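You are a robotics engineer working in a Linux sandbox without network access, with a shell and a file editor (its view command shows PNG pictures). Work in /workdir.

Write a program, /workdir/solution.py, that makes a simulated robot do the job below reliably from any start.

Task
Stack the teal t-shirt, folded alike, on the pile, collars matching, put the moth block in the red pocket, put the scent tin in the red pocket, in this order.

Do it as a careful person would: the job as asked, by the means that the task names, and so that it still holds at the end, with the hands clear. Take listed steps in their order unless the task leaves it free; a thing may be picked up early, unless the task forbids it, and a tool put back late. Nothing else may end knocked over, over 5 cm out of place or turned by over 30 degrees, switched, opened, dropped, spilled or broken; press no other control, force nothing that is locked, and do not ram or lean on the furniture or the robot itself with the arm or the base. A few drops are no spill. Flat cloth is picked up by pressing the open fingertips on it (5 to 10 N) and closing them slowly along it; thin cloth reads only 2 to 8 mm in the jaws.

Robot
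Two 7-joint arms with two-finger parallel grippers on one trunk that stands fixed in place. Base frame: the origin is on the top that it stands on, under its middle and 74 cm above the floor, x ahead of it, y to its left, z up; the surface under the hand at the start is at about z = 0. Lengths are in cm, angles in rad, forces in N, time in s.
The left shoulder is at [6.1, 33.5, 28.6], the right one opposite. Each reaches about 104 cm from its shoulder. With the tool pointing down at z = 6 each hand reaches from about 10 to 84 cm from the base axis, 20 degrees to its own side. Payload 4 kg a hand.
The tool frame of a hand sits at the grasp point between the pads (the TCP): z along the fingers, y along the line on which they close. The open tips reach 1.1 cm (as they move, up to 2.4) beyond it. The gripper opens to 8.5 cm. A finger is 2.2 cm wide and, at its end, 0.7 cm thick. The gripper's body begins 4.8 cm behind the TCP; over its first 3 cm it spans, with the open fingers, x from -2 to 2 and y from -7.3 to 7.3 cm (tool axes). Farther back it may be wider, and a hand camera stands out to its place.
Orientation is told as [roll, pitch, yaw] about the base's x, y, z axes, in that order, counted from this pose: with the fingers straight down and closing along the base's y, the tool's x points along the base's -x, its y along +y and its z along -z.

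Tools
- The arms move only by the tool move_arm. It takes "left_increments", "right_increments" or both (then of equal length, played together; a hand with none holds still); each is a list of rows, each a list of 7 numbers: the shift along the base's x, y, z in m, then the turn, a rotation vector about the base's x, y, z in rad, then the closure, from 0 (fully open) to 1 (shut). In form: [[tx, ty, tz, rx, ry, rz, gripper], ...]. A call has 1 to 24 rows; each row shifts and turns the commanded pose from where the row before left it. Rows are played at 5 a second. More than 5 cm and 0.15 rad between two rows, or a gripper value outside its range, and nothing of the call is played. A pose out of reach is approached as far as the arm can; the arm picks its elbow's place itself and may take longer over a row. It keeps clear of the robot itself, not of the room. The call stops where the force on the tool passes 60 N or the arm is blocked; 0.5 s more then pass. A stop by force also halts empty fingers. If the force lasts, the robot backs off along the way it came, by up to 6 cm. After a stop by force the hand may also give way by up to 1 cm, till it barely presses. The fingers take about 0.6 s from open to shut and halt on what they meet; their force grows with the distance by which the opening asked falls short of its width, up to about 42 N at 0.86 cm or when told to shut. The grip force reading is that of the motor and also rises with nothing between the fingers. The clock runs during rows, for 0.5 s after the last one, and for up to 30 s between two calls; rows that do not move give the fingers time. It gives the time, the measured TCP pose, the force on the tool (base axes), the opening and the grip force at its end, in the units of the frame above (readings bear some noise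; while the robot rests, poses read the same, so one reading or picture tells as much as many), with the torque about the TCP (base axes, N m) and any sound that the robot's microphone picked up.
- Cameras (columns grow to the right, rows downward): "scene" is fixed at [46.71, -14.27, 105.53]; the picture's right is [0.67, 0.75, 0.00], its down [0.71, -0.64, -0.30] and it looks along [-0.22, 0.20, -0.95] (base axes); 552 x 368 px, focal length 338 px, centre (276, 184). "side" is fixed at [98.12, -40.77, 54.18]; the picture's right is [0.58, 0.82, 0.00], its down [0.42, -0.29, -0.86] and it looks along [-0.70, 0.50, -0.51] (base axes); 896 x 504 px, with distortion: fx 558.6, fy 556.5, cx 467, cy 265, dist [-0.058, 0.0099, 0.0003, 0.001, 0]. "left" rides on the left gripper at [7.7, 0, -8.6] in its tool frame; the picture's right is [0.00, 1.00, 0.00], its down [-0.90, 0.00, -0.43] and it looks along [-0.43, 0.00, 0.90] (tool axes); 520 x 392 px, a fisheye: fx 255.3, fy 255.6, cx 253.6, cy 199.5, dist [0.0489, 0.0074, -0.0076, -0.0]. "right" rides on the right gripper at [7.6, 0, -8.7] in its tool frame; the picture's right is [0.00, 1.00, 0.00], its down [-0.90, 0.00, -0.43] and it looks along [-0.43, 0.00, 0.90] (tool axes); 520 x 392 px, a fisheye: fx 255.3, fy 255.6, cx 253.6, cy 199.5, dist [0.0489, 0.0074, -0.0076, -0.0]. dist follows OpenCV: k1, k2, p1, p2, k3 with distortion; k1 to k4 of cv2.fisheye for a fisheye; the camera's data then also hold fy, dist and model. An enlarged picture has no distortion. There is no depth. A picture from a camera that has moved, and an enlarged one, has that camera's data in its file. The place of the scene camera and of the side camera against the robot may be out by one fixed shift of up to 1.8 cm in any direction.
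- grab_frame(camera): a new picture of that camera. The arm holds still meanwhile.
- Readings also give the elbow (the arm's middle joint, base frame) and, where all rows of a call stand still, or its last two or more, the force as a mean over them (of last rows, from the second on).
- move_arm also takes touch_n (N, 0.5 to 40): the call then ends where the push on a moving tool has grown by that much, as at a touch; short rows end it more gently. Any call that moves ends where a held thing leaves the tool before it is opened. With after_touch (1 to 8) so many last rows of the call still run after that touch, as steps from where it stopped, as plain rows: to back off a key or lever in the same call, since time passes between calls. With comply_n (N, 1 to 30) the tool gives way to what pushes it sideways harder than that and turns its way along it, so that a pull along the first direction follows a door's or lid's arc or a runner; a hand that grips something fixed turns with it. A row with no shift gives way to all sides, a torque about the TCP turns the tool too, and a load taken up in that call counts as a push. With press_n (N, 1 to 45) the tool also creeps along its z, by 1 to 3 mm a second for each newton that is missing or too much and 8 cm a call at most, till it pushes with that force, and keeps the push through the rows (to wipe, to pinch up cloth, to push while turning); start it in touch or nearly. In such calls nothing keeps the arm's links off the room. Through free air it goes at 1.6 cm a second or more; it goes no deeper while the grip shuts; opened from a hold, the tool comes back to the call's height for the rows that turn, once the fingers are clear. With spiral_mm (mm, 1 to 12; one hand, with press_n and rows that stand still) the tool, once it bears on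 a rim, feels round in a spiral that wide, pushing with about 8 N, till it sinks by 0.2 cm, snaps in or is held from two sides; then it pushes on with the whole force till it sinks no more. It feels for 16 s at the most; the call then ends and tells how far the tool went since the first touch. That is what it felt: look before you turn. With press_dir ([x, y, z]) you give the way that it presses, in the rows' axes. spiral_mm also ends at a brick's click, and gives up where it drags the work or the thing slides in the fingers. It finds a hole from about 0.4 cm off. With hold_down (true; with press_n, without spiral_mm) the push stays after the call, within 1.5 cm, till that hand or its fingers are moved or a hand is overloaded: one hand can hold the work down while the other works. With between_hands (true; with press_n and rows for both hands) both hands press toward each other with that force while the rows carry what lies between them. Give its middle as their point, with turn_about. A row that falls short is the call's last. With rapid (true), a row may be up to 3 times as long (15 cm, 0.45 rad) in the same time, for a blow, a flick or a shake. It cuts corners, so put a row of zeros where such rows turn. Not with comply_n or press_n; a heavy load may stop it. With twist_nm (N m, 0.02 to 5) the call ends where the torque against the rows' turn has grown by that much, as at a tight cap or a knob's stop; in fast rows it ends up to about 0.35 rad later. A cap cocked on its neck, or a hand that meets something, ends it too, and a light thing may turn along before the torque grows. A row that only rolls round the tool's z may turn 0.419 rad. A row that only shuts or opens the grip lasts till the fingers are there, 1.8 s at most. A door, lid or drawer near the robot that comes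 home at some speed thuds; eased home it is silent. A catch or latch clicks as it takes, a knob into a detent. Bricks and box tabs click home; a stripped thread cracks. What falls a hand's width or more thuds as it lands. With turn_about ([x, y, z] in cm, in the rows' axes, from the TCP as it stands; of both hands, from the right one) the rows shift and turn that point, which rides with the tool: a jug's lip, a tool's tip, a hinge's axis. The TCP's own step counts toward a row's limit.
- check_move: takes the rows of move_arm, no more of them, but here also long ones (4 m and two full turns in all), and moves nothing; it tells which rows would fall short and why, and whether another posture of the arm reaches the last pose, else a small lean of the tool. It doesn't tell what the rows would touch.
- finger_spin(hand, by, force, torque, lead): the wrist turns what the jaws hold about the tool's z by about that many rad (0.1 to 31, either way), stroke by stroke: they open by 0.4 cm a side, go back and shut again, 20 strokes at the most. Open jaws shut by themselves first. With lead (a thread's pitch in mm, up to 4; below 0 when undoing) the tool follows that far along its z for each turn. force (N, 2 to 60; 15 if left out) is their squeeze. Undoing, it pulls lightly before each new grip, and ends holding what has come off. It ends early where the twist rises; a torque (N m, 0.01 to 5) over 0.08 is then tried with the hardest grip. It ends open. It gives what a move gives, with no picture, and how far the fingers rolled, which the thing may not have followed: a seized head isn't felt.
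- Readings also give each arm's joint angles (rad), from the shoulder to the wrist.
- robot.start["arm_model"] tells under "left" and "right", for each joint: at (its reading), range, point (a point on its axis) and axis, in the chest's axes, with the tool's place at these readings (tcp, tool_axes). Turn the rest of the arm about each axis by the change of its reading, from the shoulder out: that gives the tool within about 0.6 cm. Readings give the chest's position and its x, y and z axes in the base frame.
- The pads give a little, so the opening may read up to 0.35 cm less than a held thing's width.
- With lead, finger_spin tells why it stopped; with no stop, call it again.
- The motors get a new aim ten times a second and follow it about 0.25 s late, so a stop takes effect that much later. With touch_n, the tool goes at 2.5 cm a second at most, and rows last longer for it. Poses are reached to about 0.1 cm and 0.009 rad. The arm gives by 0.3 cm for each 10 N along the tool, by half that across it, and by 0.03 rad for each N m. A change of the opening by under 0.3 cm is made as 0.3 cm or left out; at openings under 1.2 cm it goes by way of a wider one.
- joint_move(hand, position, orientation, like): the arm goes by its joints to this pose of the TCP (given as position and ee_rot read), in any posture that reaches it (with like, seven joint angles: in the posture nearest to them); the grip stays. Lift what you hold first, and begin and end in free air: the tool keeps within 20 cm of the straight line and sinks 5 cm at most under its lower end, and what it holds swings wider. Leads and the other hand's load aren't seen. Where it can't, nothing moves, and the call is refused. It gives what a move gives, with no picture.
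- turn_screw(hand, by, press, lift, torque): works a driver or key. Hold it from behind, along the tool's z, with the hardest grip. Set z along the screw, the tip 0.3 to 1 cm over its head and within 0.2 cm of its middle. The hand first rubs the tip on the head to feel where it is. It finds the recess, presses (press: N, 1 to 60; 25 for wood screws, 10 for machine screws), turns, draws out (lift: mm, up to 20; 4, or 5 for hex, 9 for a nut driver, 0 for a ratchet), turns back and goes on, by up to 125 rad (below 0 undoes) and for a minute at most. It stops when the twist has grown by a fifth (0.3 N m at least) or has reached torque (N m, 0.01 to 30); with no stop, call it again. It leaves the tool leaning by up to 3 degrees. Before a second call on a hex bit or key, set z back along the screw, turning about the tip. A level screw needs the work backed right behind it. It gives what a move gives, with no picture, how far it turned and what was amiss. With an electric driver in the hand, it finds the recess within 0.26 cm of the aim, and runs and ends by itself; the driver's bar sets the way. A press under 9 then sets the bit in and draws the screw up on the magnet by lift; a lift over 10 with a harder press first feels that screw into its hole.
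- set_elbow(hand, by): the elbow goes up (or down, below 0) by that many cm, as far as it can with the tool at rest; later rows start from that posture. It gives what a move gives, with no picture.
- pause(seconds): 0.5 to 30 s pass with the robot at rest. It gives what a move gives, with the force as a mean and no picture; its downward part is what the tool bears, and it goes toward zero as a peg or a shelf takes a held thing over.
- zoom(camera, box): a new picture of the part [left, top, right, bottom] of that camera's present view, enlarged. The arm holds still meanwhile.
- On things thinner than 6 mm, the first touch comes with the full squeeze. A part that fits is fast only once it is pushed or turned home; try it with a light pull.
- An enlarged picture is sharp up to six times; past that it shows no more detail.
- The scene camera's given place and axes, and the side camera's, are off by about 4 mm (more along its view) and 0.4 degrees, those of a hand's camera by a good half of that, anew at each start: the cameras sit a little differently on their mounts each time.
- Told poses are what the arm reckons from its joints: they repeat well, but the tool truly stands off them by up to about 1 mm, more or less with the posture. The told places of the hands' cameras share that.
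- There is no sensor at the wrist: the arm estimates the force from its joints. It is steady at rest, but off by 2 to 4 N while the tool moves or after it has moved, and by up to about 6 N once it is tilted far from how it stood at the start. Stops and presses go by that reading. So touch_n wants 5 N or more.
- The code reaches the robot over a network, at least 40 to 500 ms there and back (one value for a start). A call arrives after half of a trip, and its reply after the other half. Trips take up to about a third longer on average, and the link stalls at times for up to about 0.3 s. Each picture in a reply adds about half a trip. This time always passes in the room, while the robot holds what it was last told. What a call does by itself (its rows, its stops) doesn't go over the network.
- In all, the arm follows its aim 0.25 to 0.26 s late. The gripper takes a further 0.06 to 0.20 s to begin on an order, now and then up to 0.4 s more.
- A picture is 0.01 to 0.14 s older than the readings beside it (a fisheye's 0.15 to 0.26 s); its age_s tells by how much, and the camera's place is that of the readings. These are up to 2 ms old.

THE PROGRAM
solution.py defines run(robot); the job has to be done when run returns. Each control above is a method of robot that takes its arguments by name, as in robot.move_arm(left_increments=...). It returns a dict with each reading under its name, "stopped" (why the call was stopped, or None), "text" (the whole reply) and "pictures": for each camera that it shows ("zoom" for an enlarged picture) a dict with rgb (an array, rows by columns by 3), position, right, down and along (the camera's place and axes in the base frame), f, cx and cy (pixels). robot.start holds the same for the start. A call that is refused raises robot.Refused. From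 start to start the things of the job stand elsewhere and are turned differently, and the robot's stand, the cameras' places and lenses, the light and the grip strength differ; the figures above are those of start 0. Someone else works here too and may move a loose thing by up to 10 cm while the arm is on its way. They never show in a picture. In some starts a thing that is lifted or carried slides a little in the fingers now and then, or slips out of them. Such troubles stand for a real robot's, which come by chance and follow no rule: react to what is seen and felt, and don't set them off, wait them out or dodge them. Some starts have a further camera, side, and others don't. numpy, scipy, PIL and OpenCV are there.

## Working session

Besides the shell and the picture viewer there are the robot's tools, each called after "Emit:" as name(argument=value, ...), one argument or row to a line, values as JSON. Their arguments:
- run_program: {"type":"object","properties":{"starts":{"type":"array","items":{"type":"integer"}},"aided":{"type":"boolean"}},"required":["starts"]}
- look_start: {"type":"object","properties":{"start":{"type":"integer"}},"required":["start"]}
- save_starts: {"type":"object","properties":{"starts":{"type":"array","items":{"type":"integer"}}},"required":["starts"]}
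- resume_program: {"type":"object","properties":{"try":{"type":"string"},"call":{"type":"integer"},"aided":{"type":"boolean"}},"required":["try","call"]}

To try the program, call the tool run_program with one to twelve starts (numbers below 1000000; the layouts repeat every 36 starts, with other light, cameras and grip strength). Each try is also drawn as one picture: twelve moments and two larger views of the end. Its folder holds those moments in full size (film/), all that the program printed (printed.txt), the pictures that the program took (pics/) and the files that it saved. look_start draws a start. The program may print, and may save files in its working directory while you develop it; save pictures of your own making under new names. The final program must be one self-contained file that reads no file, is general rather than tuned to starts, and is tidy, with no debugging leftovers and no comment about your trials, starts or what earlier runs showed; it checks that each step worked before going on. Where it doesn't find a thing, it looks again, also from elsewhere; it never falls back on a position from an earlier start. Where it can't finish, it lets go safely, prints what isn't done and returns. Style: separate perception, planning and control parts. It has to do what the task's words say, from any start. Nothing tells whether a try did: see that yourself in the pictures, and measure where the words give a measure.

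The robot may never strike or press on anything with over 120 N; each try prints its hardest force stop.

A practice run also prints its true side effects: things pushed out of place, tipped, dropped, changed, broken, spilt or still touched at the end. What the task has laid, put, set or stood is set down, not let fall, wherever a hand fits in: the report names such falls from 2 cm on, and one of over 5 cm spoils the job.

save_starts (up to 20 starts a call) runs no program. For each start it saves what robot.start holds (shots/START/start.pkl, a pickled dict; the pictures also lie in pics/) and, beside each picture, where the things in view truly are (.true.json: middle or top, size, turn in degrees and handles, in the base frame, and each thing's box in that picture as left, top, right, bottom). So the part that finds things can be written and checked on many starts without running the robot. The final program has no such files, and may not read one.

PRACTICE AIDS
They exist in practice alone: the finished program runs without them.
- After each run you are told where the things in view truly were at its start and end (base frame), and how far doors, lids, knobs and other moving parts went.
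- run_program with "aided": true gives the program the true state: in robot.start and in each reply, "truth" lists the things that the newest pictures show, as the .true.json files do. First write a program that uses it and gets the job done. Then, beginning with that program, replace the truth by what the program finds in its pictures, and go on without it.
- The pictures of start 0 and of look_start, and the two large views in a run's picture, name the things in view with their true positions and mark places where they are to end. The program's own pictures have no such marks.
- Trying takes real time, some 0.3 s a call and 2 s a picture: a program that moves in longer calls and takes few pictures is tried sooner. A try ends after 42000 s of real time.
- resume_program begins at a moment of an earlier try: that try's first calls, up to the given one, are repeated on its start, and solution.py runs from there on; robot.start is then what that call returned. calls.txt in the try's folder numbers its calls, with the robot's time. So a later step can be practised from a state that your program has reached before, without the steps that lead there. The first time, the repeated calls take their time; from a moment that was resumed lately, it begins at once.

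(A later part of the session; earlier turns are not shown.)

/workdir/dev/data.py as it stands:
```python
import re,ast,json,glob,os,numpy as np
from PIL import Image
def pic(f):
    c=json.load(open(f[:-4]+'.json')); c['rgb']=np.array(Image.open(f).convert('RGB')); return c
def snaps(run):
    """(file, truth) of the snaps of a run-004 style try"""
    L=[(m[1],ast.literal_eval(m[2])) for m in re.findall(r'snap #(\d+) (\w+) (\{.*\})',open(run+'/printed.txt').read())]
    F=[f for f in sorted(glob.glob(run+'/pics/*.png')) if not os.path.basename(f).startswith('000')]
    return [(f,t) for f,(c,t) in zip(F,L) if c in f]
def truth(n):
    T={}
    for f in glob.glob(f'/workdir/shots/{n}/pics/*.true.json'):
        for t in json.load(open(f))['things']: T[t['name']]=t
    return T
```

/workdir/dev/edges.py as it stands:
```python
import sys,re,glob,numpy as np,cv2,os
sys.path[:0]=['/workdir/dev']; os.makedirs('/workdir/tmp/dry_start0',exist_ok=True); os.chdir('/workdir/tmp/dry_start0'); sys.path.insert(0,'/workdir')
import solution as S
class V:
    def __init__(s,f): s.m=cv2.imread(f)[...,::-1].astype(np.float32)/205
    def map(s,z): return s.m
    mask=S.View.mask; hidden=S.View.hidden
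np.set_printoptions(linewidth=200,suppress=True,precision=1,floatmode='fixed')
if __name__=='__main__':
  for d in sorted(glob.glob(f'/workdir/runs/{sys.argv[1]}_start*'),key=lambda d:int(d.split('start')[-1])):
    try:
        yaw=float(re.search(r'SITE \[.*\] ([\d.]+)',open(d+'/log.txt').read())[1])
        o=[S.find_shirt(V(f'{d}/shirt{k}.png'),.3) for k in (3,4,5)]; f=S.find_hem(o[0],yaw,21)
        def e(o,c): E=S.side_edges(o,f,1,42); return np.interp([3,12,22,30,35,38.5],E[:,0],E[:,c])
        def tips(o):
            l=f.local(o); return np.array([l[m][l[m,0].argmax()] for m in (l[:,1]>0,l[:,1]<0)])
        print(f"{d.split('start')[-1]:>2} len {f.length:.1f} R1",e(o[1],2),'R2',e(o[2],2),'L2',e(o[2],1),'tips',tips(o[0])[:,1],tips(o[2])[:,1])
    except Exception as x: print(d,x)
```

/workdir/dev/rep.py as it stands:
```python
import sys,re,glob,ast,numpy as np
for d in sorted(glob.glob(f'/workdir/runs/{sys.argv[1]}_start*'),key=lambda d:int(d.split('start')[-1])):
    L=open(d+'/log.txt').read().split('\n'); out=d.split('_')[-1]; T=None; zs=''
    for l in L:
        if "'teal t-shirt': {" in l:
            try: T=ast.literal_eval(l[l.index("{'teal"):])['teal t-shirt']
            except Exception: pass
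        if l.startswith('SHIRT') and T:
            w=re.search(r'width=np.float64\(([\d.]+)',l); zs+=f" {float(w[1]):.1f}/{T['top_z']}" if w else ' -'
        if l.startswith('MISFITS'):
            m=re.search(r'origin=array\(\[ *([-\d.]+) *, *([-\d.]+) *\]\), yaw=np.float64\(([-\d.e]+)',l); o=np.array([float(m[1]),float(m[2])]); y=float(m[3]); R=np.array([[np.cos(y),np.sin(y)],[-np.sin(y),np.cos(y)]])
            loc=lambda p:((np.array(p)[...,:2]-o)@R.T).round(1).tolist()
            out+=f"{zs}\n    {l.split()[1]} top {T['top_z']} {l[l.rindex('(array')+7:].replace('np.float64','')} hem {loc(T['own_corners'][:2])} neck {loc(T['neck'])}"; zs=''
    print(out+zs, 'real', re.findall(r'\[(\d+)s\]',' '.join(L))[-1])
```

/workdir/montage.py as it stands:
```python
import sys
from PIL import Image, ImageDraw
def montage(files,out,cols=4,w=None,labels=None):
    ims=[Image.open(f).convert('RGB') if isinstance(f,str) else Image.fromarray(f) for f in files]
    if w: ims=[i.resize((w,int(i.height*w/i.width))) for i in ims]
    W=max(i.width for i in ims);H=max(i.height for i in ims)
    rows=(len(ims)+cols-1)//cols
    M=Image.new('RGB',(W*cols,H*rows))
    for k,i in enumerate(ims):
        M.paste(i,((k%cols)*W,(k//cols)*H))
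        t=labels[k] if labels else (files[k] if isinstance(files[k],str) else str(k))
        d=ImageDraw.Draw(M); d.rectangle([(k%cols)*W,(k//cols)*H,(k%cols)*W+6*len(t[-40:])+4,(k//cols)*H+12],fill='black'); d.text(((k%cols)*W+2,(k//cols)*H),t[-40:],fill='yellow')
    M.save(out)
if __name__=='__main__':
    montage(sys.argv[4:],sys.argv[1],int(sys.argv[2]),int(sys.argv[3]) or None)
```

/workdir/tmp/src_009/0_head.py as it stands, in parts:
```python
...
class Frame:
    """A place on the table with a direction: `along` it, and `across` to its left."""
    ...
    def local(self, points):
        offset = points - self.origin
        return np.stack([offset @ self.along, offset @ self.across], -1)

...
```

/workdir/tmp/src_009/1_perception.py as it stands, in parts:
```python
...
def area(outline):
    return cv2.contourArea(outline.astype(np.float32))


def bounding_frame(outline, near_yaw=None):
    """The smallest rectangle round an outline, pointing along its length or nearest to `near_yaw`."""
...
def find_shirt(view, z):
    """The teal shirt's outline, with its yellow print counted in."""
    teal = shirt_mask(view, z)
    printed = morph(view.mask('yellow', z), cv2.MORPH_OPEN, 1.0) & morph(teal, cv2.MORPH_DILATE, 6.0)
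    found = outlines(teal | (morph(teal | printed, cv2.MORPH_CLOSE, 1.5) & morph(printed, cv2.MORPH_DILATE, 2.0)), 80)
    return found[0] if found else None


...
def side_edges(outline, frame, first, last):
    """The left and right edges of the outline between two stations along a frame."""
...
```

View /workdir/tmp/m1.png

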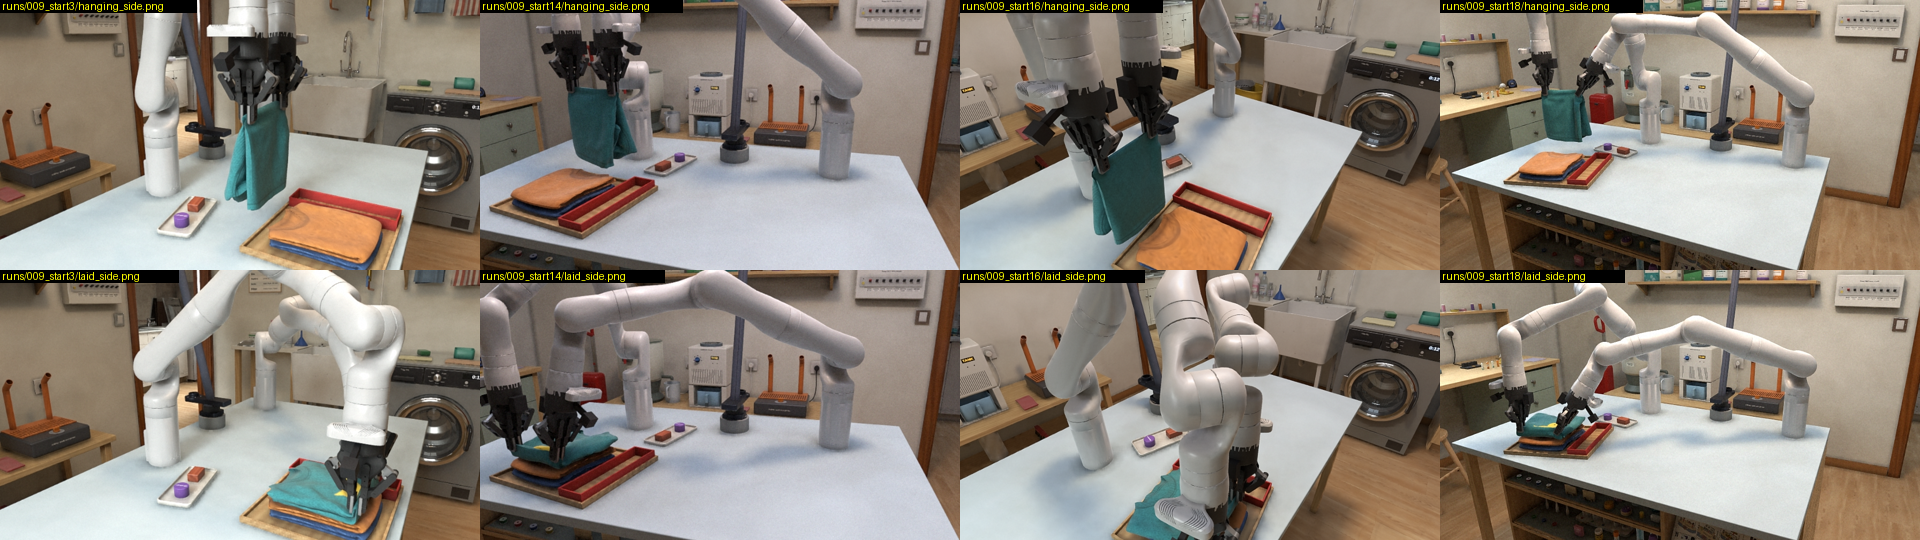

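```bash
cd /workdir; for s in 3 18 2; do echo == $s; awk '/^PACKET Frame/{p=1} p' runs/009_start$s/log.txt | grep -E "PACKET|pinch|carry|release|POCKET|MISF" | sed 's/np.float64//g' | cut -c1-300 | head -14; done; grep -h "teal" runs/009_start3/log.txt | tail -1 | cut -c1-900; python3 - <<'E'
import sys; sys.path[:0]=['/workdir/dev']
import data,json
print(json.dumps(data.truth(2),indent=0)[:2500].replace('\n',' '))
E
```

```text
== 3
PACKET Frame(origin=array([23.1866252 , -1.85129034]), yaw=(0.370892893668747), length=(42.93662008179554), width=(17.884133966830895))
#79 [1946s] pinch<take_cloth<double move_arm real 12 sim 1.1   | l [59.2 20.0 3.5] w 4.21 g 0.1 F [-0.2 -0.7 0.7] q [0.3 0.9 0.0 1.5 -0.0 0.8 -2.8] | r [64.4 5.7 3.6] w 4.18 g 0.1 F [-0.2 -1.0 0.0] q [0.7 1.2 0.3 0.6 -0.3 1.3 -2.3]
#80 [2051s] pinch<take_cloth<double move_arm real 105 sim 2.4   | l [58.4 18.6 2.8] w 0.36 g 21.9 F [1.9 2.3 8.0] q [0.3 0.9 0.0 1.5 -0.1 0.8 -2.8] | r [62.7 6.1 2.8] w 0.29 g 19.1 F [1.1 -1.7 5.2] q [0.7 1.2 0.3 0.7 -0.3 1.2 -2.3]
#81 [2140s] carry<double move_arm real 89 sim 0.9   | l [55.9 18.4 8.0] w 0.36 g 21.5 F [0.0 -0.1 2.2] q [0.1 0.7 -0.1 1.7 -0.1 0.7 -2.5] | r [61.0 4.8 7.7] w 0.29 g 19.6 F [-0.5 -0.2 1.1] q [0.6 1.0 0.2 0.9 -0.4 1.2 -2.0]
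#82 [2388s] carry<double move_arm real 248 sim 4.1   | l [19.4 3.9 3.8] w 0.36 g 22.0 F [0.1 -1.6 1.3] q [1.1 0.6 -0.1 2.3 0.1 0.3 -2.6] | r [25.7 -10.0 3.9] w 0.29 g 18.5 F [-1.5 -0.2 1.0] q [0.9 0.5 0.1 2.3 -0.1 0.3 -1.3]
#83 [2450s] release<double move_arm real 62 sim 2.0   | l [13.9 5.1 10.8] w 5.0 g 0.0 F [-0.4 -0.9 1.0] q [1.3 0.3 0.0 2.3 -0.0 0.5 -2.7] | r [22.6 -14.6 10.8] w 5.04 g 0.0 F [-1.0 -0.5 0.0] q [0.9 0.2 0.1 2.4 -0.0 0.5 -1.3]
PACKET Frame(origin=array([19.55806257, -3.72080651]), yaw=(0.413298720942723), length=(22.41192646586108), width=(18.935926143577454))
#100 [2605s] pinch<take_cloth<take_packet move_arm real 14 sim 1.0   | l [36.3 11.6 3.6] w 4.82 g 0.6 F [-0.3 -0.2 1.1] q [0.8 0.6 0.2 2.1 -0.3 0.5 -2.3] | r [42.2 -1.9 3.6] w 4.79 g 0.1 F [-1.7 -0.2 0.7] q [0.8 0.7 0.1 1.8 -0.1 0.6 -1.8]
#101 [2689s] pinch<take_cloth<take_packet move_arm real 84 sim 2.4   | l [34.6 10.7 3.2] w 0.79 g 13.1 F [1.8 -0.7 8.2] q [0.8 0.6 0.2 2.1 -0.3 0.4 -2.3] | r [40.4 -2.6 3.2] w 0.79 g 14.4 F [0.8 0.5 6.5] q [0.8 0.7 0.1 1.8 -0.1 0.6 -1.8]
#102 [2736s] carry<take_packet<transfer move_arm real 47 sim 1.1   | l [33.0 10.4 7.2] w 0.72 g 12.2 F [1.3 -3.0 0.4] q [0.9 0.5 0.3 2.2 -0.3 0.5 -2.4] | r [38.8 -3.6 7.0] w 0.76 g 13.1 F [-2.4 0.4 0.5] q [0.8 0.6 0.1 1.8 -0.1 0.7 -1.8]
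#103 [2909s] carry<transfer move_arm real 173 sim 4.0   | l [40.6 -29.5 29.2] w 0.72 g 11.2 F [1.2 -2.0 1.4] q [1.1 0.9 0.3 0.6 -0.2 1.5 -2.5] | r [40.8 -45.3 29.3] w 0.76 g 12.7 F [-2.0 -0.4 0.8] q [0.2 0.2 0.7 1.7 -0.1 1.3 -1.1]
POCKET Frame(origin=array([ 55.57587051, -22.83090019]), yaw=(-0.01960525983878192), length=(26.081261016563822), width=(7.190775448907882)) None Frame(origin=array([ 55.33627467, -24.24569362]), yaw=(-0.026309634725001807), length=26.8, width=6.8)
#107 [3307s] carry<transfer move_arm real 353 sim 4.2   | l [63.4 -29.7 9.0] w 0.72 g 11.3 F [0.6 -2.2 2.3] q [0.9 1.2 0.2 0.5 -0.3 0.9 -2.3] | r [63.8 -45.5 9.3] w 0.76 g 12.6 F [-0.7 0.4 0.5] q [0.0 0.9 0.5 1.3 -0.5 1.1 -1.1]
#109 [3396s] release<release_fold<transfer move_arm real 85 sim 2.1   | l [68.2 -29.5 15.7] w 5.04 g 0.1 F [-0.5 0.2 1.8] q [0.8 1.2 0.2 0.6 -0.3 0.8 -2.2] | r [68.8 -45.7 16.2] w 5.0 g 0.0 F [-1.6 -0.5 -0.8] q [0.0 0.9 0.5 0.9 -0.4 1.4 -1.2]
== 18
PACKET Frame(origin=array([22.92971317, -0.17353155]), yaw=(0.25069453981358203), length=(42.42475522377153), width=(17.1973766855155))
#79 [1878s] pinch<take_cloth<double move_arm real 9 sim 1.2   | l [60.9 17.1 3.5] w 4.25 g 0.1 F [0.8 -1.1 0.3] q [0.3 0.9 0.0 1.4 -0.1 0.9 -2.7] | r [64.2 2.9 3.4] w 4.19 g 0.0 F [0.9 -0.9 0.9] q [0.7 1.2 0.5 0.8 -0.5 1.3 -2.3]
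#80 [1967s] pinch<take_cloth<double move_arm real 89 sim 2.4   | l [60.0 15.8 2.8] w 0.32 g 21.8 F [2.6 0.4 7.1] q [0.3 0.9 0.1 1.4 -0.1 0.8 -2.7] | r [62.7 3.6 2.8] w 0.36 g 15.5 F [2.0 -1.4 5.5] q [0.7 1.2 0.5 0.8 -0.5 1.2 -2.3]
#81 [2017s] carry<double move_arm real 49 sim 1.0   | l [57.5 15.9 7.9] w 0.32 g 21.4 F [0.6 -2.5 -0.2] q [0.2 0.7 -0.1 1.6 -0.1 0.8 -2.4] | r [60.8 2.4 7.8] w 0.36 g 15.2 F [1.2 -0.8 -0.5] q [0.6 1.0 0.4 1.0 -0.5 1.2 -2.0]
#82 [2209s] carry<double move_arm real 192 sim 4.1   | l [18.8 5.1 3.8] w 0.32 g 21.6 F [0.3 -1.8 1.2] q [1.1 0.5 -0.0 2.3 0.1 0.3 -2.5] | r [23.4 -8.5 3.9] w 0.32 g 14.4 F [-0.9 0.4 1.0] q [1.1 0.5 0.2 2.3 -0.3 0.3 -1.3]
#83 [2263s] release<double move_arm real 55 sim 2.0   | l [13.6 6.8 10.8] w 4.97 g 0.2 F [-0.9 -0.8 -0.4] q [1.3 0.3 -0.0 2.3 0.0 0.5 -2.6] | r [20.0 -12.8 10.9] w 5.04 g 0.1 F [-0.2 -2.4 -0.7] q [1.2 0.2 0.3 2.4 -0.2 0.5 -1.4]
PACKET Frame(origin=array([19.3225954 , -2.51629947]), yaw=(0.3177681564879755), length=(21.665438029496215), width=(18.214777808895313))
#100 [2392s] pinch<take_cloth<take_packet move_arm real 17 sim 1.1   | l [37.6 10.3 3.5] w 4.84 g 0.1 F [0.3 -0.7 -0.4] q [0.7 0.6 0.1 2.1 -0.2 0.5 -2.3] | r [41.3 -2.4 3.6] w 4.84 g 0.0 F [-0.1 -0.8 0.3] q [0.7 0.7 0.0 1.8 -0.0 0.6 -1.9]
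#101 [2533s] pinch<take_cloth<take_packet move_arm real 141 sim 2.3   | l [35.7 9.6 3.2] w 0.76 g 17.2 F [3.1 -1.5 7.8] q [0.8 0.6 0.1 2.1 -0.2 0.4 -2.4] | r [39.4 -2.9 3.2] w 0.72 g 10.5 F [2.1 0.1 7.1] q [0.8 0.7 0.0 1.8 -0.0 0.6 -2.0]
#102 [2568s] carry<take_packet<transfer move_arm real 35 sim 1.0   | l [34.0 9.5 7.1] w 0.68 g 16.2 F [0.1 -2.3 -0.9] q [0.8 0.5 0.2 2.1 -0.2 0.5 -2.4] | r [37.8 -3.8 7.0] w 0.68 g 9.5 F [-1.4 0.3 -1.2] q [0.8 0.6 0.0 1.9 -0.0 0.7 -2.0]
#104 [2659s] release<release_fold<take_packet move_arm real 60 sim 2.1   | l [40.9 11.4 11.1] w 5.0 g 0.1 F [0.1 -0.7 -1.3] q [0.7 0.5 0.2 1.9 -0.1 0.7 -2.3] | r [44.7 -1.2 11.2] w 5.04 g 0.2 F [-0.2 -1.3 -0.6] q [0.7 0.7 0.1 1.6 -0.0 0.9 -1.9]
PACKET Frame(origin=array([19.32884693, -2.45185068]), yaw=(0.31148145815283446), length=(21.78538345427825), width=(18.09185321014085))
#122 [2795s] pinch<take_cloth<take_packet move_arm real 14 sim 1.3   | l [37.8 10.1 3.5] w 5.17 g 0.1 F [-0.9 0.6 -0.1] q [0.7 0.6 0.1 2.0 -0.2 0.5 -2.3] | r [41.3 -2.3 3.5] w 5.2 g 0.4 F [-1.0 -1.0 -0.4] q [0.7 0.7 0.0 1.8 -0.0 0.6 -2.0]
#123 [2889s] pinch<take_cloth<take_packet move_arm real 94 sim 2.3   | l [35.8 9.4 3.2] w 0.65 g 16.8 F [3.0 -1.0 8.8] q [0.8 0.6 0.1 2.1 -0.2 0.4 -2.4] | r [39.3 -2.9 3.2] w 0.68 g 19.9 F [2.6 0.7 6.7] q [0.8 0.7 0.0 1.9 -0.0 0.6 -2.0]
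== 2
PACKET Frame(origin=array([20.13070701,  9.92317814]), yaw=(0.37102321362393953), length=(42.71359374284863), width=(17.122514945647907))
#79 [2106s] pinch<take_cloth<double move_arm real 45 sim 2.4   | l [56.0 31.5 3.6] w 4.24 g 0.1 F [0.6 -1.8 -0.6] q [0.1 0.8 0.1 1.7 -0.1 0.7 -2.5] | r [61.2 17.6 3.4] w 4.2 g 0.1 F [-1.7 -0.6 -1.7] q [0.8 1.3 0.4 0.6 -0.5 1.2 -2.3]
#80 [2222s] pinch<take_cloth<double move_arm real 117 sim 2.3   | l [55.2 30.0 2.8] w 0.36 g 25.5 F [1.6 1.4 5.5] q [0.1 0.8 0.1 1.7 -0.1 0.7 -2.6] | r [59.7 18.4 2.9] w 0.28 g 30.6 F [1.3 -0.7 5.5] q [0.8 1.2 0.4 0.7 -0.5 1.2 -2.3]
#81 [2265s] carry<double move_arm real 43 sim 1.2   | l [52.8 29.8 7.9] w 0.36 g 25.5 F [-0.1 -1.1 -2.0] q [-0.1 0.6 -0.1 1.8 -0.2 0.6 -2.2] | r [57.9 16.9 7.5] w 0.28 g 30.0 F [0.2 -0.8 -2.4] q [0.7 1.1 0.2 0.8 -0.5 1.1 -2.0]
#82 [2448s] carry<double move_arm real 182 sim 4.6   | l [15.9 14.0 3.7] w 0.32 g 24.6 F [0.6 0.1 1.5] q [1.3 0.5 0.0 2.5 0.4 0.3 -3.1] | r [21.4 1.0 3.8] w 0.28 g 30.0 F [-0.4 0.1 -1.6] q [1.3 0.6 0.1 2.3 -0.4 0.1 -1.3]
#83 [2530s] release<double move_arm real 82 sim 2.0   | l [10.5 15.1 10.7] w 5.0 g 0.0 F [1.5 -0.1 -0.5] q [1.7 0.2 0.2 2.5 0.1 0.6 -2.9] | r [18.4 -3.6 10.8] w 5.04 g 0.1 F [-0.5 -1.8 -1.5] q [1.5 0.3 0.4 2.4 -0.3 0.3 -1.4]
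PACKET Frame(origin=array([16.98889622,  7.66730939]), yaw=(0.3839693913825277), length=(21.614101985725164), width=(18.532347821031195))
#100 [2685s] pinch<take_cloth<take_packet move_arm real 21 sim 1.5   | l [32.8 22.2 3.5] w 4.84 g 0.5 F [2.1 -0.3 -0.2] q [0.3 0.5 -0.1 2.4 0.1 0.2 -2.4] | r [39.0 9.6 3.4] w 4.8 g 0.3 F [-1.2 -2.1 0.1] q [1.0 0.8 0.1 1.5 -0.1 0.8 -2.0]
#101 [2817s] pinch<take_cloth<take_packet move_arm real 132 sim 2.8   | l [30.9 21.4 3.2] w 0.8 g 20.5 F [4.8 0.2 6.5] q [0.4 0.5 -0.0 2.4 0.1 0.2 -2.5] | r [37.2 9.1 3.2] w 0.72 g 14.9 F [0.8 0.2 6.5] q [1.0 0.8 0.1 1.6 -0.1 0.7 -2.0]
#102 [2863s] carry<take_packet<transfer move_arm real 45 sim 1.0   | l [29.2 21.1 7.1] w 0.76 g 20.2 F [1.9 -2.2 -2.2] q [0.4 0.4 -0.0 2.4 0.1 0.3 -2.5] | r [35.6 8.1 6.9] w 0.72 g 14.4 F [-1.8 0.0 -2.5] q [1.0 0.7 0.1 1.6 -0.1 0.8 -2.0]
#103 [3062s] carry<transfer move_arm real 199 sim 4.8   | l [39.0 -15.3 28.4] w 0.76 g 19.5 F [1.0 -2.7 -1.3] q [0.8 0.7 -0.3 0.9 0.2 1.6 -2.5] | r [37.9 -29.5 28.4] w 0.72 g 13.9 F [-0.9 0.5 -1.7] q [0.6 0.1 0.5 1.9 -0.0 1.2 -1.8]
POCKET Frame(origin=array([ 54.47637177, -10.22477341]), yaw=(-0.1593515754054362), length=(26.478084955943878), width=(7.302718976117367)) None None
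#107 [3335s] carry<transfer move_arm real 236 sim 4.9   | l [60.6 -18.6 9.2] w 0.76 g 19.4 F [1.7 -2.0 -0.5] q [0.7 1.2 -0.2 0.5 0.2 1.3 -2.2] | r [59.7 -33.2 9.3] w 0.72 g 14.3 F [-0.7 -0.5 -1.0] q [0.3 0.8 0.5 1.5 -0.4 1.0 -1.4]
#109 [3424s] release<release_fold<transfer move_arm real 83 sim 2.9   | l [65.3 -19.2 16.0] w 5.04 g 0.1 F [0.0 -1.7 -0.3] q [0.7 1.1 -0.3 0.5 0.3 1.2 -2.2] | r [64.7 -34.0 16.2] w 5.0 g 0.1 F [-0.6 0.4 -1.3] q [0.2 0.8 0.5 1.2 -0.4 1.2 -1.5]
#158 [4166s] look<look_down<is_in_pocket grab_frame real 2 {'camera': 'right'} {'teal t-shirt': {'centre': [57.4, -36.9, 5.8], 'corners': [[47.0, -46.2, 6.2], [66.2, -46.6, 5.4], [67.9, -28.6, 5.3], [48.1, -25.5, 5.5]], 'top_z': 7.6, 'own_corners': [[48.5, -40.4, 6.4], [50.0, -33.4, 6.4], [56.9, -32.6, 5.7], [58.0, -41.5, 6.4]], 'lies_open': 0.29, 'neck': [46.2, -35.0, 4.9]}, 'moth block': {'centre': [58.4, -22.2, 1.7], 'yaw': 89.0}, 'scent tin': {'centre': [49.4, -22.0, 1.8], 'yaw': 140.0}}
{ "teal t-shirt": { "name": "teal t-shirt", "centre": [ 43.0, 53.0, 3.2 ], "corners": [ [ 30.6, 49.9, 0.9 ], [ 37.3, 43.7, 0.2 ], [ 53.8, 58.7, 0.3 ], [ 49.4, 62.3, 0.4 ] ], "top_z": 11.1, "own_corners": [ [ 43.6, 60.9, 0.1 ], [ 43.4, 53.6, 0.1 ], [ 32.5, 49.4, 0.1 ], [ 51.4, 57.4, 0.1 ] ], "lies_open": 0.21, "neck": [ 39.6, 45.0, 0.5 ], "box": [ 269, -13, 404, 149 ] }, "moth block": { "name": "moth block", "centre": [ 19.2, -26.5, 1.5 ], "size": [ 3.0, 5.0, 2.2 ], "yaw": 145.0, "tilt": 0, "foot_top_z": [ 0.4, 2.6 ] }, "red pocket": { "name": "red pocket", "top": [ 53.9, -10.2, 0.6 ], "size": [ 6.0, 26.0 ], "yaw": 81.0 }, "scent tin": { "name": "scent tin", "centre": [ 24.4, -19.1, 1.6 ], "size": [ 3.6, 3.6, 2.4 ], "yaw": 145.0, "tilt": 0, "foot_top_z": [ 0.4, 2.8 ] }, "folded orange t-shirt": { "name": "folded orange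 t-shirt", "centre": [ 51.5, -25.3, 3.7 ], "size": [ 18.9, 22.9, 2.1 ], "yaw": 81.0, "tilt": 0, "foot_top_z": [ 2.7, 4.8 ], "box": [ -53, 96, 2, 205 ] }, "linen tray": { "name": "linen tray", "centre": [ 52.0, -21.6, 1.6 ], "size": [ 31.0, 28.0, 3.2 ], "yaw": 81.0, "tilt": 0, "foot_top_z": [ 0.0, 3.2 ], "box": [ -53, 58, 51, 223 ] }, "folded blue t-shirt": { "name": "folded blue t-shirt", "centre": [ 51.4, -24.1, 1.6 ], "size": [ 18.9, 22.9, 2.1 ], "yaw": 80.0, "tilt": 0, "foot_top_z": [ 0.4, 2.8 ], "box": [ -53, 89, 11, 202 ] }, "long dish": { "name": "long dish", "centre": [ 21.8, -22.8, 0.6 ], "size": [ 8.5, 19.0, 1.2 ], "yaw": 145.0, "tilt": 0, "foot_top_z": [ 0.0, 1.2 ], "box": [ -33, 13, -8, 61 ] } }
```

```bash
cd /workdir; cat > dev/laid.py <<'E'
import sys,json,glob,ast,re; sys.path[:0]=['/workdir','/workdir/dev']
import data, numpy as np
EXTRA={3:([55.4,-38.1],89),4:([52.6,-45.3],81)}
for d in sorted(glob.glob(f'/workdir/runs/{sys.argv[1]}_start*'),key=lambda d:int(d.split('start')[-1])):
    s=int(d.split('start')[-1]); o=data.truth(s%36).get('folded orange t-shirt'); c0,y0=(o['centre'][:2],o['yaw']) if o else EXTRA[s%36]
    y=np.radians(y0-90); R=np.array([[np.cos(y),np.sin(y)],[-np.sin(y),np.cos(y)]]); loc=lambda p:((np.array(p)[...,:2]-c0)@R.T)
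    hook=None; z=''
    for l in open(d+'/log.txt').read().split('\n'):
        if l.startswith('HOOK'): hook=l[5:]
        if 'carry<transfer' in l: z=re.findall(r'\| [lr] \[\S+ \S+ (\S+)\]',l)
        if "'teal t-shirt': {" in l and hook in('hanging','laid','stacked'):
            t=ast.literal_eval(l[l.index("{'teal"):])['teal t-shirt']
            C=loc(t['corners']); C=C[np.lexsort((C[:,1]>0,C[:,0]>0))]
            print(f'{s:3} {hook[:4]}',C.round(1).tolist() if hook!='hanging' else '','neck',loc(t['neck']).round(1).tolist(),t['neck'][2],'hem',loc(t['own_corners'][:2]).round(1).tolist(),'cuffs',loc(t['own_corners'][2:]).round(1).tolist(),z if hook=='laid' else ''); hook=None
E
python3 dev/laid.py 009
```

```text
  2 hang  neck [-16.5, 1.6] 6.4 hem [[-13.9, -1.3], [-14.8, 5.3]] cuffs [[-14.3, 5.7], [-13.1, -7.8]] 
  2 laid [[-9.6, -9.3], [-9.6, 9.5], [9.4, -9.1], [8.7, 9.5]] neck [-10.3, 0.5] 4.9 hem [[-6.1, -2.1], [-6.4, 3.8]] cuffs [[0.3, 5.0], [0.3, -7.9]] ['9.2', '9.3']
  2 stac [[-9.0, -9.4], [-9.0, 10.1], [10.9, -8.8], [11.2, 9.3]] neck [-9.8, 1.0] 4.9 hem [[-6.2, -2.0], [-6.0, 4.2]] cuffs [[0.4, 4.9], [0.5, -8.0]] 
  3 hang  neck [-17.2, 0.7] 7.7 hem [[-14.0, -3.4], [-15.0, 3.0]] cuffs [[-14.8, 5.5], [-14.6, -5.3]] 
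  3 laid [[-9.1, -9.3], [-8.8, 11.3], [9.0, -8.8], [9.2, 10.0]] neck [-9.9, 1.5] 4.9 hem [[-7.1, -3.0], [-6.6, 3.7]] cuffs [[0.0, 5.3], [2.1, -3.8]] ['9.0', '9.3']
  3 stac [[-8.7, -8.1], [-7.5, 12.3], [11.1, -8.0], [12.3, 9.7]] neck [-8.9, 2.7] 4.9 hem [[-6.6, -2.4], [-5.4, 4.6]] cuffs [[1.1, 5.7], [2.6, -3.3]] 
  4 hang  neck [-17.7, 1.1] 6.9 hem [[-13.8, -2.3], [-16.7, 0.2]] cuffs [[-14.1, 10.0], [-12.6, -5.1]] 
  4 laid [[-7.5, -12.1], [-8.9, 10.4], [10.9, -8.2], [7.5, 8.8]] neck [-10.7, -1.4] 4.9 hem [[-6.9, -3.3], [-7.3, 1.1]] cuffs [[-4.4, 10.4], [-1.5, -5.2]] ['8.6', '9.1']
  4 stac [[-7.6, -11.2], [-6.7, 11.7], [12.1, -8.6], [11.1, 8.2]] neck [-9.7, -0.1] 4.9 hem [[-6.3, -3.1], [-6.5, 1.7]] cuffs [[-2.6, 10.1], [-1.0, -5.0]] 
 13 hang  neck [-15.9, -0.7] 6.9 hem [[-13.7, -2.6], [-12.5, 3.2]] cuffs [[-13.5, 5.9], [-13.9, -2.3]] 
 13 laid [[-9.6, -9.5], [-8.6, 11.2], [9.1, -9.7], [10.4, 8.7]] neck [-9.9, 0.8] 4.9 hem [[-7.2, -1.7], [-7.7, 5.1]] cuffs [[-0.3, 6.1], [-0.5, -1.9]] ['9.2', '9.2']
 13 stac [[-9.7, -9.4], [-8.4, 11.1], [9.9, -9.6], [11.8, 7.9]] neck [-9.7, 0.8] 4.9 hem [[-7.3, -1.7], [-7.6, 5.1]] cuffs [[-0.4, 6.0], [-0.5, -1.9]] 
 14 hang  neck [-16.9, -0.9] 6.4 hem [[-14.0, -3.9], [-13.9, 3.7]] cuffs [[-13.3, 8.7], [-13.3, 0.5]] 
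 14 laid [[-8.7, -11.1], [-8.6, 10.5], [8.3, -9.8], [8.6, 8.9]] neck [-10.3, 0.1] 5.4 hem [[-8.9, -3.3], [-9.0, 4.9]] cuffs [[1.0, 8.9], [-3.8, 1.3]] ['9.2', '9.2']
 14 stac [[-8.7, -11.1], [-8.6, 10.5], [9.8, -9.6], [10.8, 8.2]] neck [-10.4, 0.1] 5.2 hem [[-9.0, -3.3], [-9.0, 5.0]] cuffs [[0.9, 8.9], [-3.8, 1.4]] 
 16 hang  neck [-15.7, -0.3] 6.8 hem [[-14.2, -2.1], [-14.0, 1.0]] cuffs [[-13.6, 7.0], [-12.6, -0.3]] 
 16 laid [[-9.4, -10.7], [-9.3, 10.3], [8.0, -9.5], [8.6, 8.5]] neck [-10.7, 0.3] 5.9 hem [[-9.7, -1.9], [-9.4, 1.9]] cuffs [[-2.3, 7.3], [-3.9, 0.0]] ['9.3', '9.2']
 16 stac [[-9.3, -10.7], [-9.3, 10.3], [9.8, -9.2], [9.9, 8.3]] neck [-10.7, 0.3] 5.9 hem [[-9.8, -2.0], [-9.4, 1.9]] cuffs [[-2.3, 7.3], [-3.8, 0.0]] 
 18 hang  neck [-16.7, -0.4] 7.0 hem [[-13.5, -3.3], [-13.0, 1.3]] cuffs [[-14.5, 4.2], [-13.6, -5.1]] 
 18 laid [[-8.9, -10.5], [-9.7, 9.4], [9.0, -9.0], [9.4, 8.3]] neck [-9.9, -0.1] 4.9 hem [[-6.3, -2.9], [-7.9, 2.1]] cuffs [[-1.3, 4.0], [-1.4, -4.3]] ['8.7', '9.3']
 18 stac [[-8.6, -10.4], [-9.1, 9.7], [11.3, -8.6], [11.7, 7.9]] neck [-9.4, 0.2] 4.9 hem [[-6.4, -3.0], [-7.6, 2.2]] cuffs [[-1.0, 4.2], [-1.1, -4.3]] 
 19 hang  neck [-16.9, -0.3] 7.3 hem [[-13.5, -3.7], [-13.6, 2.5]] cuffs [[-13.7, 3.5], [-14.1, -6.2]] 
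 19 laid [[-9.6, -10.3], [-9.3, 9.6], [9.8, -9.8], [9.7, 8.6]] neck [-10.3, -0.8] 4.9 hem [[-5.8, -3.8], [-5.2, 1.9]] cuffs [[-0.9, 2.6], [1.3, -5.5]] ['9.1', '9.1']
 19 stac [[-9.2, -9.8], [-7.7, 11.0], [11.7, -9.7], [12.2, 8.4]] neck [-9.3, 0.7] 4.9 hem [[-5.8, -3.8], [-5.2, 2.1]] cuffs [[-0.7, 2.6], [1.4, -5.5]] 
```

```bash
cd /workdir; python3 dev/rep.py 009 | cut -c1-200; python3 montage.py tmp/m1.png 4 480 $(for s in 2 3 4 13 14 16 18 19; do echo runs/009_start$s/patted_low_zoom.png; done)
```

```text
start2 - - 31.5/2.8 24.0/2.9 17.3/4.6 18.4/3.9
    stacked top 8.0 [-1.5,  0.1, -0.3,  0.9]), 386, None) hem [[-6.9, -2.3], [-6.8, 3.9]] neck [-10.5, 0.6]
    patted top 7.6 [-1.2,  0.4, -0.1,  0.8]), 396, None) hem [[-7.6, -2.1], [-7.1, 3.6]] neck [-11.0, 0.5] real 4160
start3 - - 31.9/3.0 25.2/3.0 18.2/4.7 18.9/3.7
    stacked top 8.0 [-2.3,  1. , -0.9,  2.3]), 373, 'its edges do not match those of the pile') hem [[-6.5, -2.9], [-5.4, 4.1]] neck [-8.9, 2.2]
    patted top 7.6 [-2.1,  1. , -0.9,  2.3]), 378, 'its edges do not match those of the pile') hem [[-6.8, -2.9], [-5.5, 4.1]] neck [-9.2, 2.4] real 4166
start4 - - 31.9/3.1 24.4/3.2 17.5/5.6 20.2/4.6
    stacked top 8.3 [-1.8,  1.1,  1.1,  1. ]), 401, None) hem [[-6.5, -2.7], [-6.8, 2.1]] neck [-10.0, 0.3]
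    patted top 7.7 [-1.6,  0.9,  1. ,  0.9]), 406, None) hem [[-6.6, -2.6], [-6.8, 2.1]] neck [-10.3, 0.2] real 4314
start6 - - - - - 31.9/2.9 - 31.4/2.6 real 4531
start8 - - - - - 31.2/3.4 real 3888
start12 - - - - - 31.2/3.2 real 3528
start13 - - 31.5/2.9 23.7/3.3 17.5/5.1 18.4/3.9
    stacked top 8.5 [-1.1,  0.1,  0.3,  1.1]), 387, None) hem [[-7.7, -2.1], [-8.1, 4.7]] neck [-10.2, 0.4]
    patted top 7.7 [-0.8,  0.2,  0.3,  1.1]), 394, None) hem [[-7.9, -2.3], [-8.2, 4.5]] neck [-10.7, 0.5] real 4546
start14 - - 31.8/3.3 24.0/3.3 17.0/6.1 18.3/4.0
    stacked top 8.3 [-1. , -0.5,  1.4,  1. ]), 392, 'its edges do not match those of the pile') hem [[-9.3, -3.3], [-9.3, 5.0]] neck [-10.7, 0.1]
    patted top 7.6 [-1.2, -0.5,  1.6,  1.1]), 392, 'its edges do not match those of the pile') hem [[-9.2, -3.3], [-9.3, 5.2]] neck [-10.5, 0.2] real 4224
start15 - - - - - - 31.3/2.6 - 30.8/3.5 real 4405
start16 - - 31.5/3.2 23.3/3.3 16.6/4.8 17.9/3.6
    stacked top 7.8 [-0.8, -1.6,  0.8,  0.1]), 355, None) hem [[-9.8, -2.2], [-9.6, 1.7]] neck [-10.9, -0.0]
    patted top 7.6 [-0.7, -1.5,  0.8,  0.2]), 360, None) hem [[-9.8, -2.2], [-9.8, 1.4]] neck [-10.9, -0.1] real 3911
start18 - - 31.3/2.8 24.2/2.8 17.1/4.1 18.1/3.7 18.1/3.3
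    stacked top 8.4 [-1.6,  0.2,  1.3,  0.1]), 375, None) hem [[-6.6, -3.0], [-7.8, 2.1]] neck [-9.6, 0.1]
    patted top 7.7 [-1.2,  0.1,  1.2,  0.1]), 387, None) hem [[-7.4, -2.9], [-8.2, 2.2]] neck [-10.3, 0.3] real 4145
start19 - - 31.6/2.9 24.3/3.4 17.4/4.8 18.5/4.4
    stacked top 8.0 [-1.7,  1.3,  0.3,  1. ]), 404, None) hem [[-6.3, -3.7], [-5.8, 2.2]] neck [-9.9, 0.7]
    patted top 7.7 [-1.5,  1.1,  0.5,  1.1]), 406, None) hem [[-6.3, -3.7], [-6.0, 2.1]] neck [-10.2, 0.6] real 3962
```

View /workdir/tmp/m1.png

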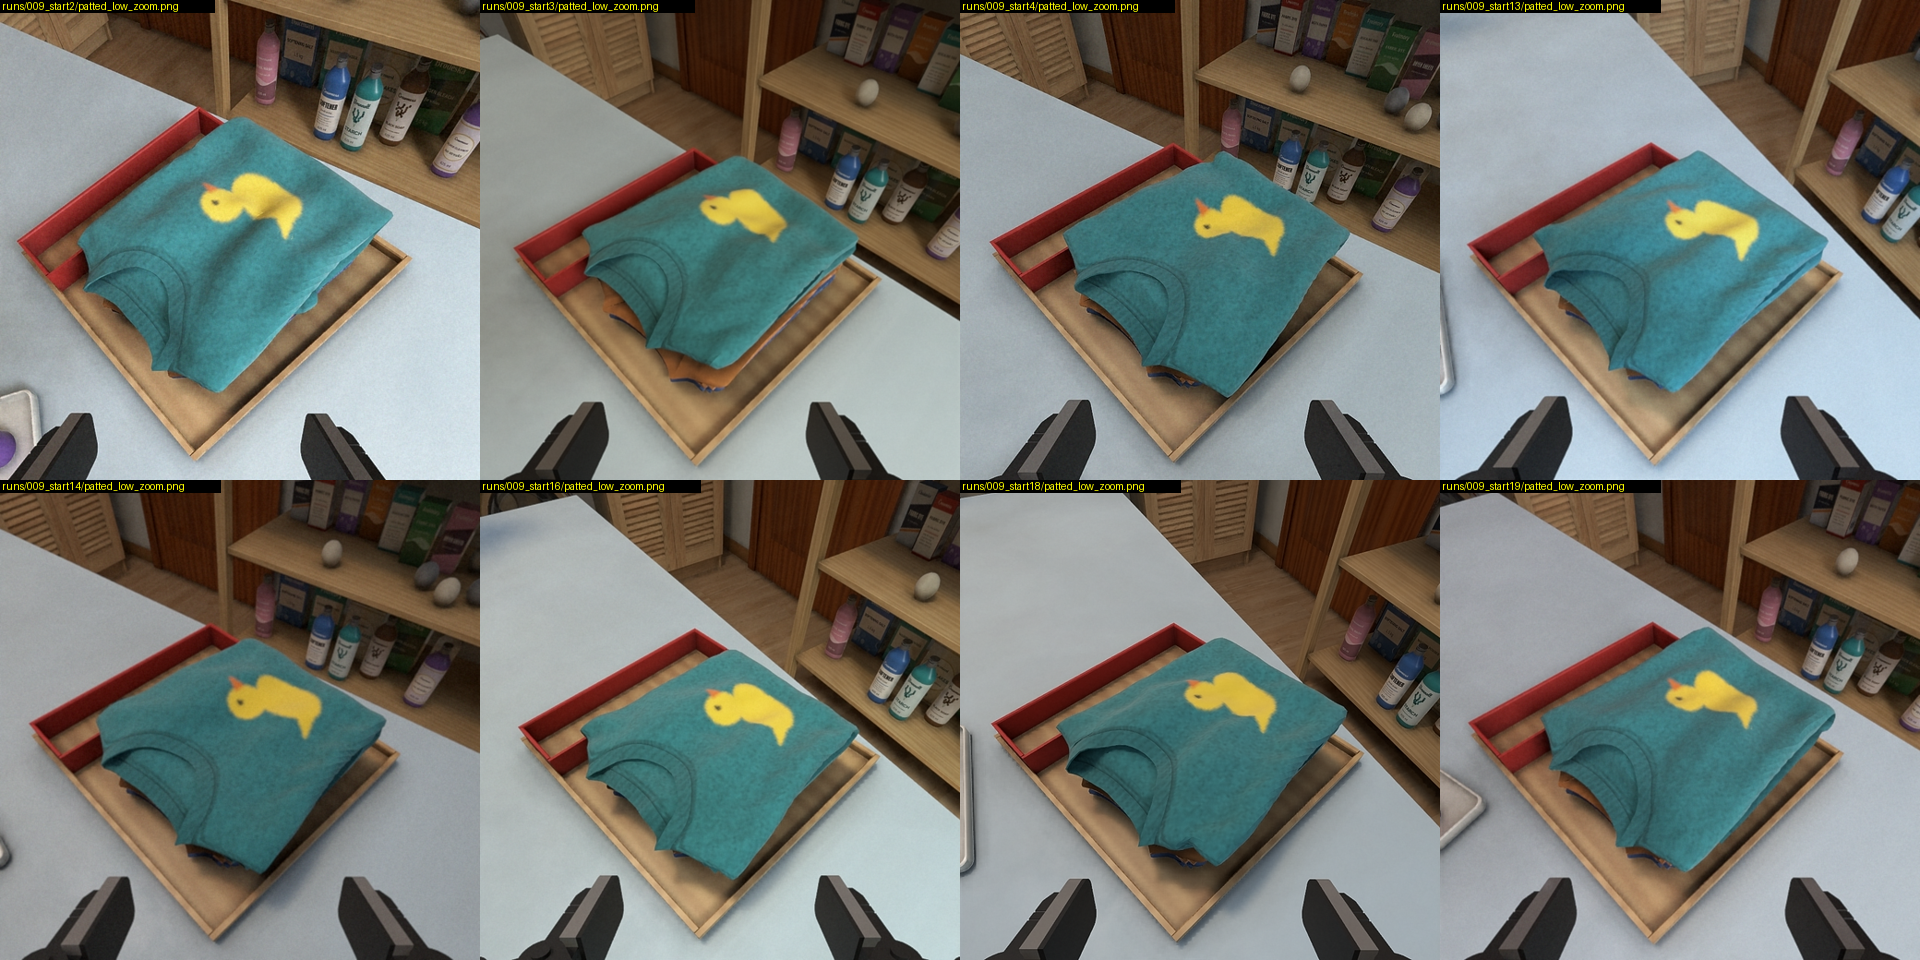

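```bash
cd /workdir; cat > dev/prof.py <<'E'
import sys,re,glob,numpy as np,cv2,os
sys.path[:0]=['/workdir/dev']
from edges import S,V
for d in sorted(glob.glob(f'/workdir/runs/{sys.argv[1]}_start*'),key=lambda d:int(d.split('start')[-1])):
    L=open(d+'/log.txt').read()
    m=list(re.finditer(r'MISFITS patted Frame\(origin=array\(\[ *([-\d.]+) *, *([-\d.]+) *\]\), yaw=np.float64\(([-\d.e]+)\), length=np.float64\(([\d.]+)\), width=np.float64\(([\d.]+)',L))
    if not m: continue
    m=m[-1]; p=S.Frame(np.array([float(m[1]),float(m[2])]),*map(float,m.groups()[2:]))
    o=S.find_shirt(V(d+'/patted.png'),5.8); E=S.side_edges(o,p,-10,11); st=[-7,-3.5,0,4,8.5]
    l,r=(np.interp(st,E[:,0],E[:,c]) for c in (1,2)); b=S.bounding_frame(o,p.yaw)
    print(f"{d.split('start')[-1]:>2} W",l-r,'mid',(l+r)/2,f'box {b.length:.1f}x{b.width:.1f} at',p.local(b.origin),f'yaw {b.yaw-p.yaw:.2f} fill {S.area(o)/b.length/b.width:.2f}')
E
python3 dev/prof.py 009; python3 dev/prof.py 008; python3 - <<'E'
import sys,glob,pickle,json; sys.path[:0]=['/workdir/dev','/workdir']
import os; print(sorted(os.listdir('/workdir/runs/009_start2/pics'))[:12])
E
cat dev/runpics.py | head -30
```

```text
 2 W [19.9 19.8 19.5 18.3 18.6] mid [0.4 0.4 0.5 0.5 0.3] box 22.6x20.3 at [0.3 0.4] yaw -0.02 fill 0.88
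 3 W [20.6 20.2 19.2 18.2 17.8] mid [1.6 1.4 1.4 1.2 0.7] box 21.9x20.7 at [1.1 1.0] yaw -0.08 fill 0.85
 4 W [21.1 20.9 21.0 19.4 17.8] mid [ 0.0 -0.1 -0.0 -0.0 -0.3] box 22.8x21.3 at [ 0.8 -0.2] yaw -0.02 fill 0.85
13 W [20.6 19.9 19.4 18.9 18.6] mid [ 0.3  0.1  0.1 -0.0 -0.6] box 22.2x20.8 at [ 0.1 -0.4] yaw -0.10 fill 0.87
14 W [21.9 20.8 19.9 18.8 18.0] mid [-0.2 -0.2  0.0 -0.1 -0.5] box 21.8x22.0 at [-0.1 -0.1] yaw 0.02 fill 0.83
16 W [20.2 19.3 18.5 17.3 16.7] mid [-0.4 -0.6 -0.4 -0.5 -0.6] box 21.1x20.5 at [-0.9 -0.3] yaw -0.00 fill 0.85
18 W [20.6 20.2 19.2 18.2 17.6] mid [-0.6 -0.5 -0.3 -0.3 -0.4] box 22.3x20.7 at [-0.0 -0.7] yaw -0.02 fill 0.86
19 W [20.6 20.4 19.6 18.8 18.4] mid [ 0.3  0.1  0.2 -0.1 -0.3] box 22.8x20.6 at [0.7 0.1] yaw -0.03 fill 0.88
 0 W [19.6 19.4 18.8 18.0 18.0] mid [-0.1 -0.1  0.1  0.2  0.1] box 21.8x19.8 at [-0.4 -0.1] yaw 0.01 fill 0.89
 1 W [19.4 19.2 19.2 17.4 16.7] mid [-0.3 -0.3 -0.4  0.2  0.3] box 21.7x19.7 at [-1.5 -0.2] yaw 0.03 fill 0.87
 3 W [24.0 23.8 21.2 20.2 17.8] mid [1.4 1.4 1.0 0.8 0.7] box 21.4x24.6 at [-0.5  1.9] yaw 0.02 fill 0.82
 5 W [18.4 18.4 18.2 17.4  3.8] mid [0.2 0.3 0.2 0.1 1.2] box 20.6x18.6 at [-2.4  0.2] yaw -0.02 fill 0.92
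 7 W [19.0 18.8 18.8 17.8 17.0] mid [0.5 0.6 1.0 0.3 0.2] box 22.3x19.3 at [-0.5  0.9] yaw 0.04 fill 0.89
 9 W [19.5 18.9 18.3 17.7 17.5] mid [-0.4 -0.2 -0.1  0.1 -0.1] box 21.7x19.8 at [-0.5 -0.3] yaw 0.02 fill 0.88
10 W [18.5 18.7 18.1 17.9  6.0] mid [0.6 0.6 0.6 0.3 1.9] box 20.9x18.7 at [-2.5  0.5] yaw -0.06 fill 0.89
13 W [26.3 24.7 22.7 20.1 16.6] mid [2.3 1.9 1.2 0.8 0.0] box 21.5x26.3 at [-1.3  2.5] yaw 0.05 fill 0.78
16 W [20.3 19.8 19.3 18.3 17.3] mid [0.0 0.1 0.1 0.2 0.4] box 20.8x20.6 at [-1.1  0.0] yaw -0.00 fill 0.87
17 W [19.2 18.6 17.9 17.1  6.2] mid [1.5 2.0 2.2 2.2 2.4] box 21.1x19.6 at [-2.7  1.4] yaw -0.01 fill 0.82
['000_left.json', '000_left.png', '000_right.json', '000_right.png', '000_scene.json', '000_scene.png', '000_side.json', '000_side.png', '005_right.json', '005_right.png', '007_right.json', '007_right.png']
import re,glob,json,numpy as np
from PIL import Image
def pics(run):
    """(call number, who, picture dict, truth text) for each grab_frame of a logged run"""
    L=[l for l in open(run+'/log.txt') if re.match(r'#\d+ \[\d+s\] .* (grab_frame|zoom) ',l)]
    F=sorted(f for f in glob.glob(run+'/pics/*.png') if not f.split('/')[-1].startswith('000'))
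    assert len(L)==len(F),(len(L),len(F))
    return [(int(l.split()[0][1:]),l.split()[2],f,l) for l,f in zip(L,F)]
```

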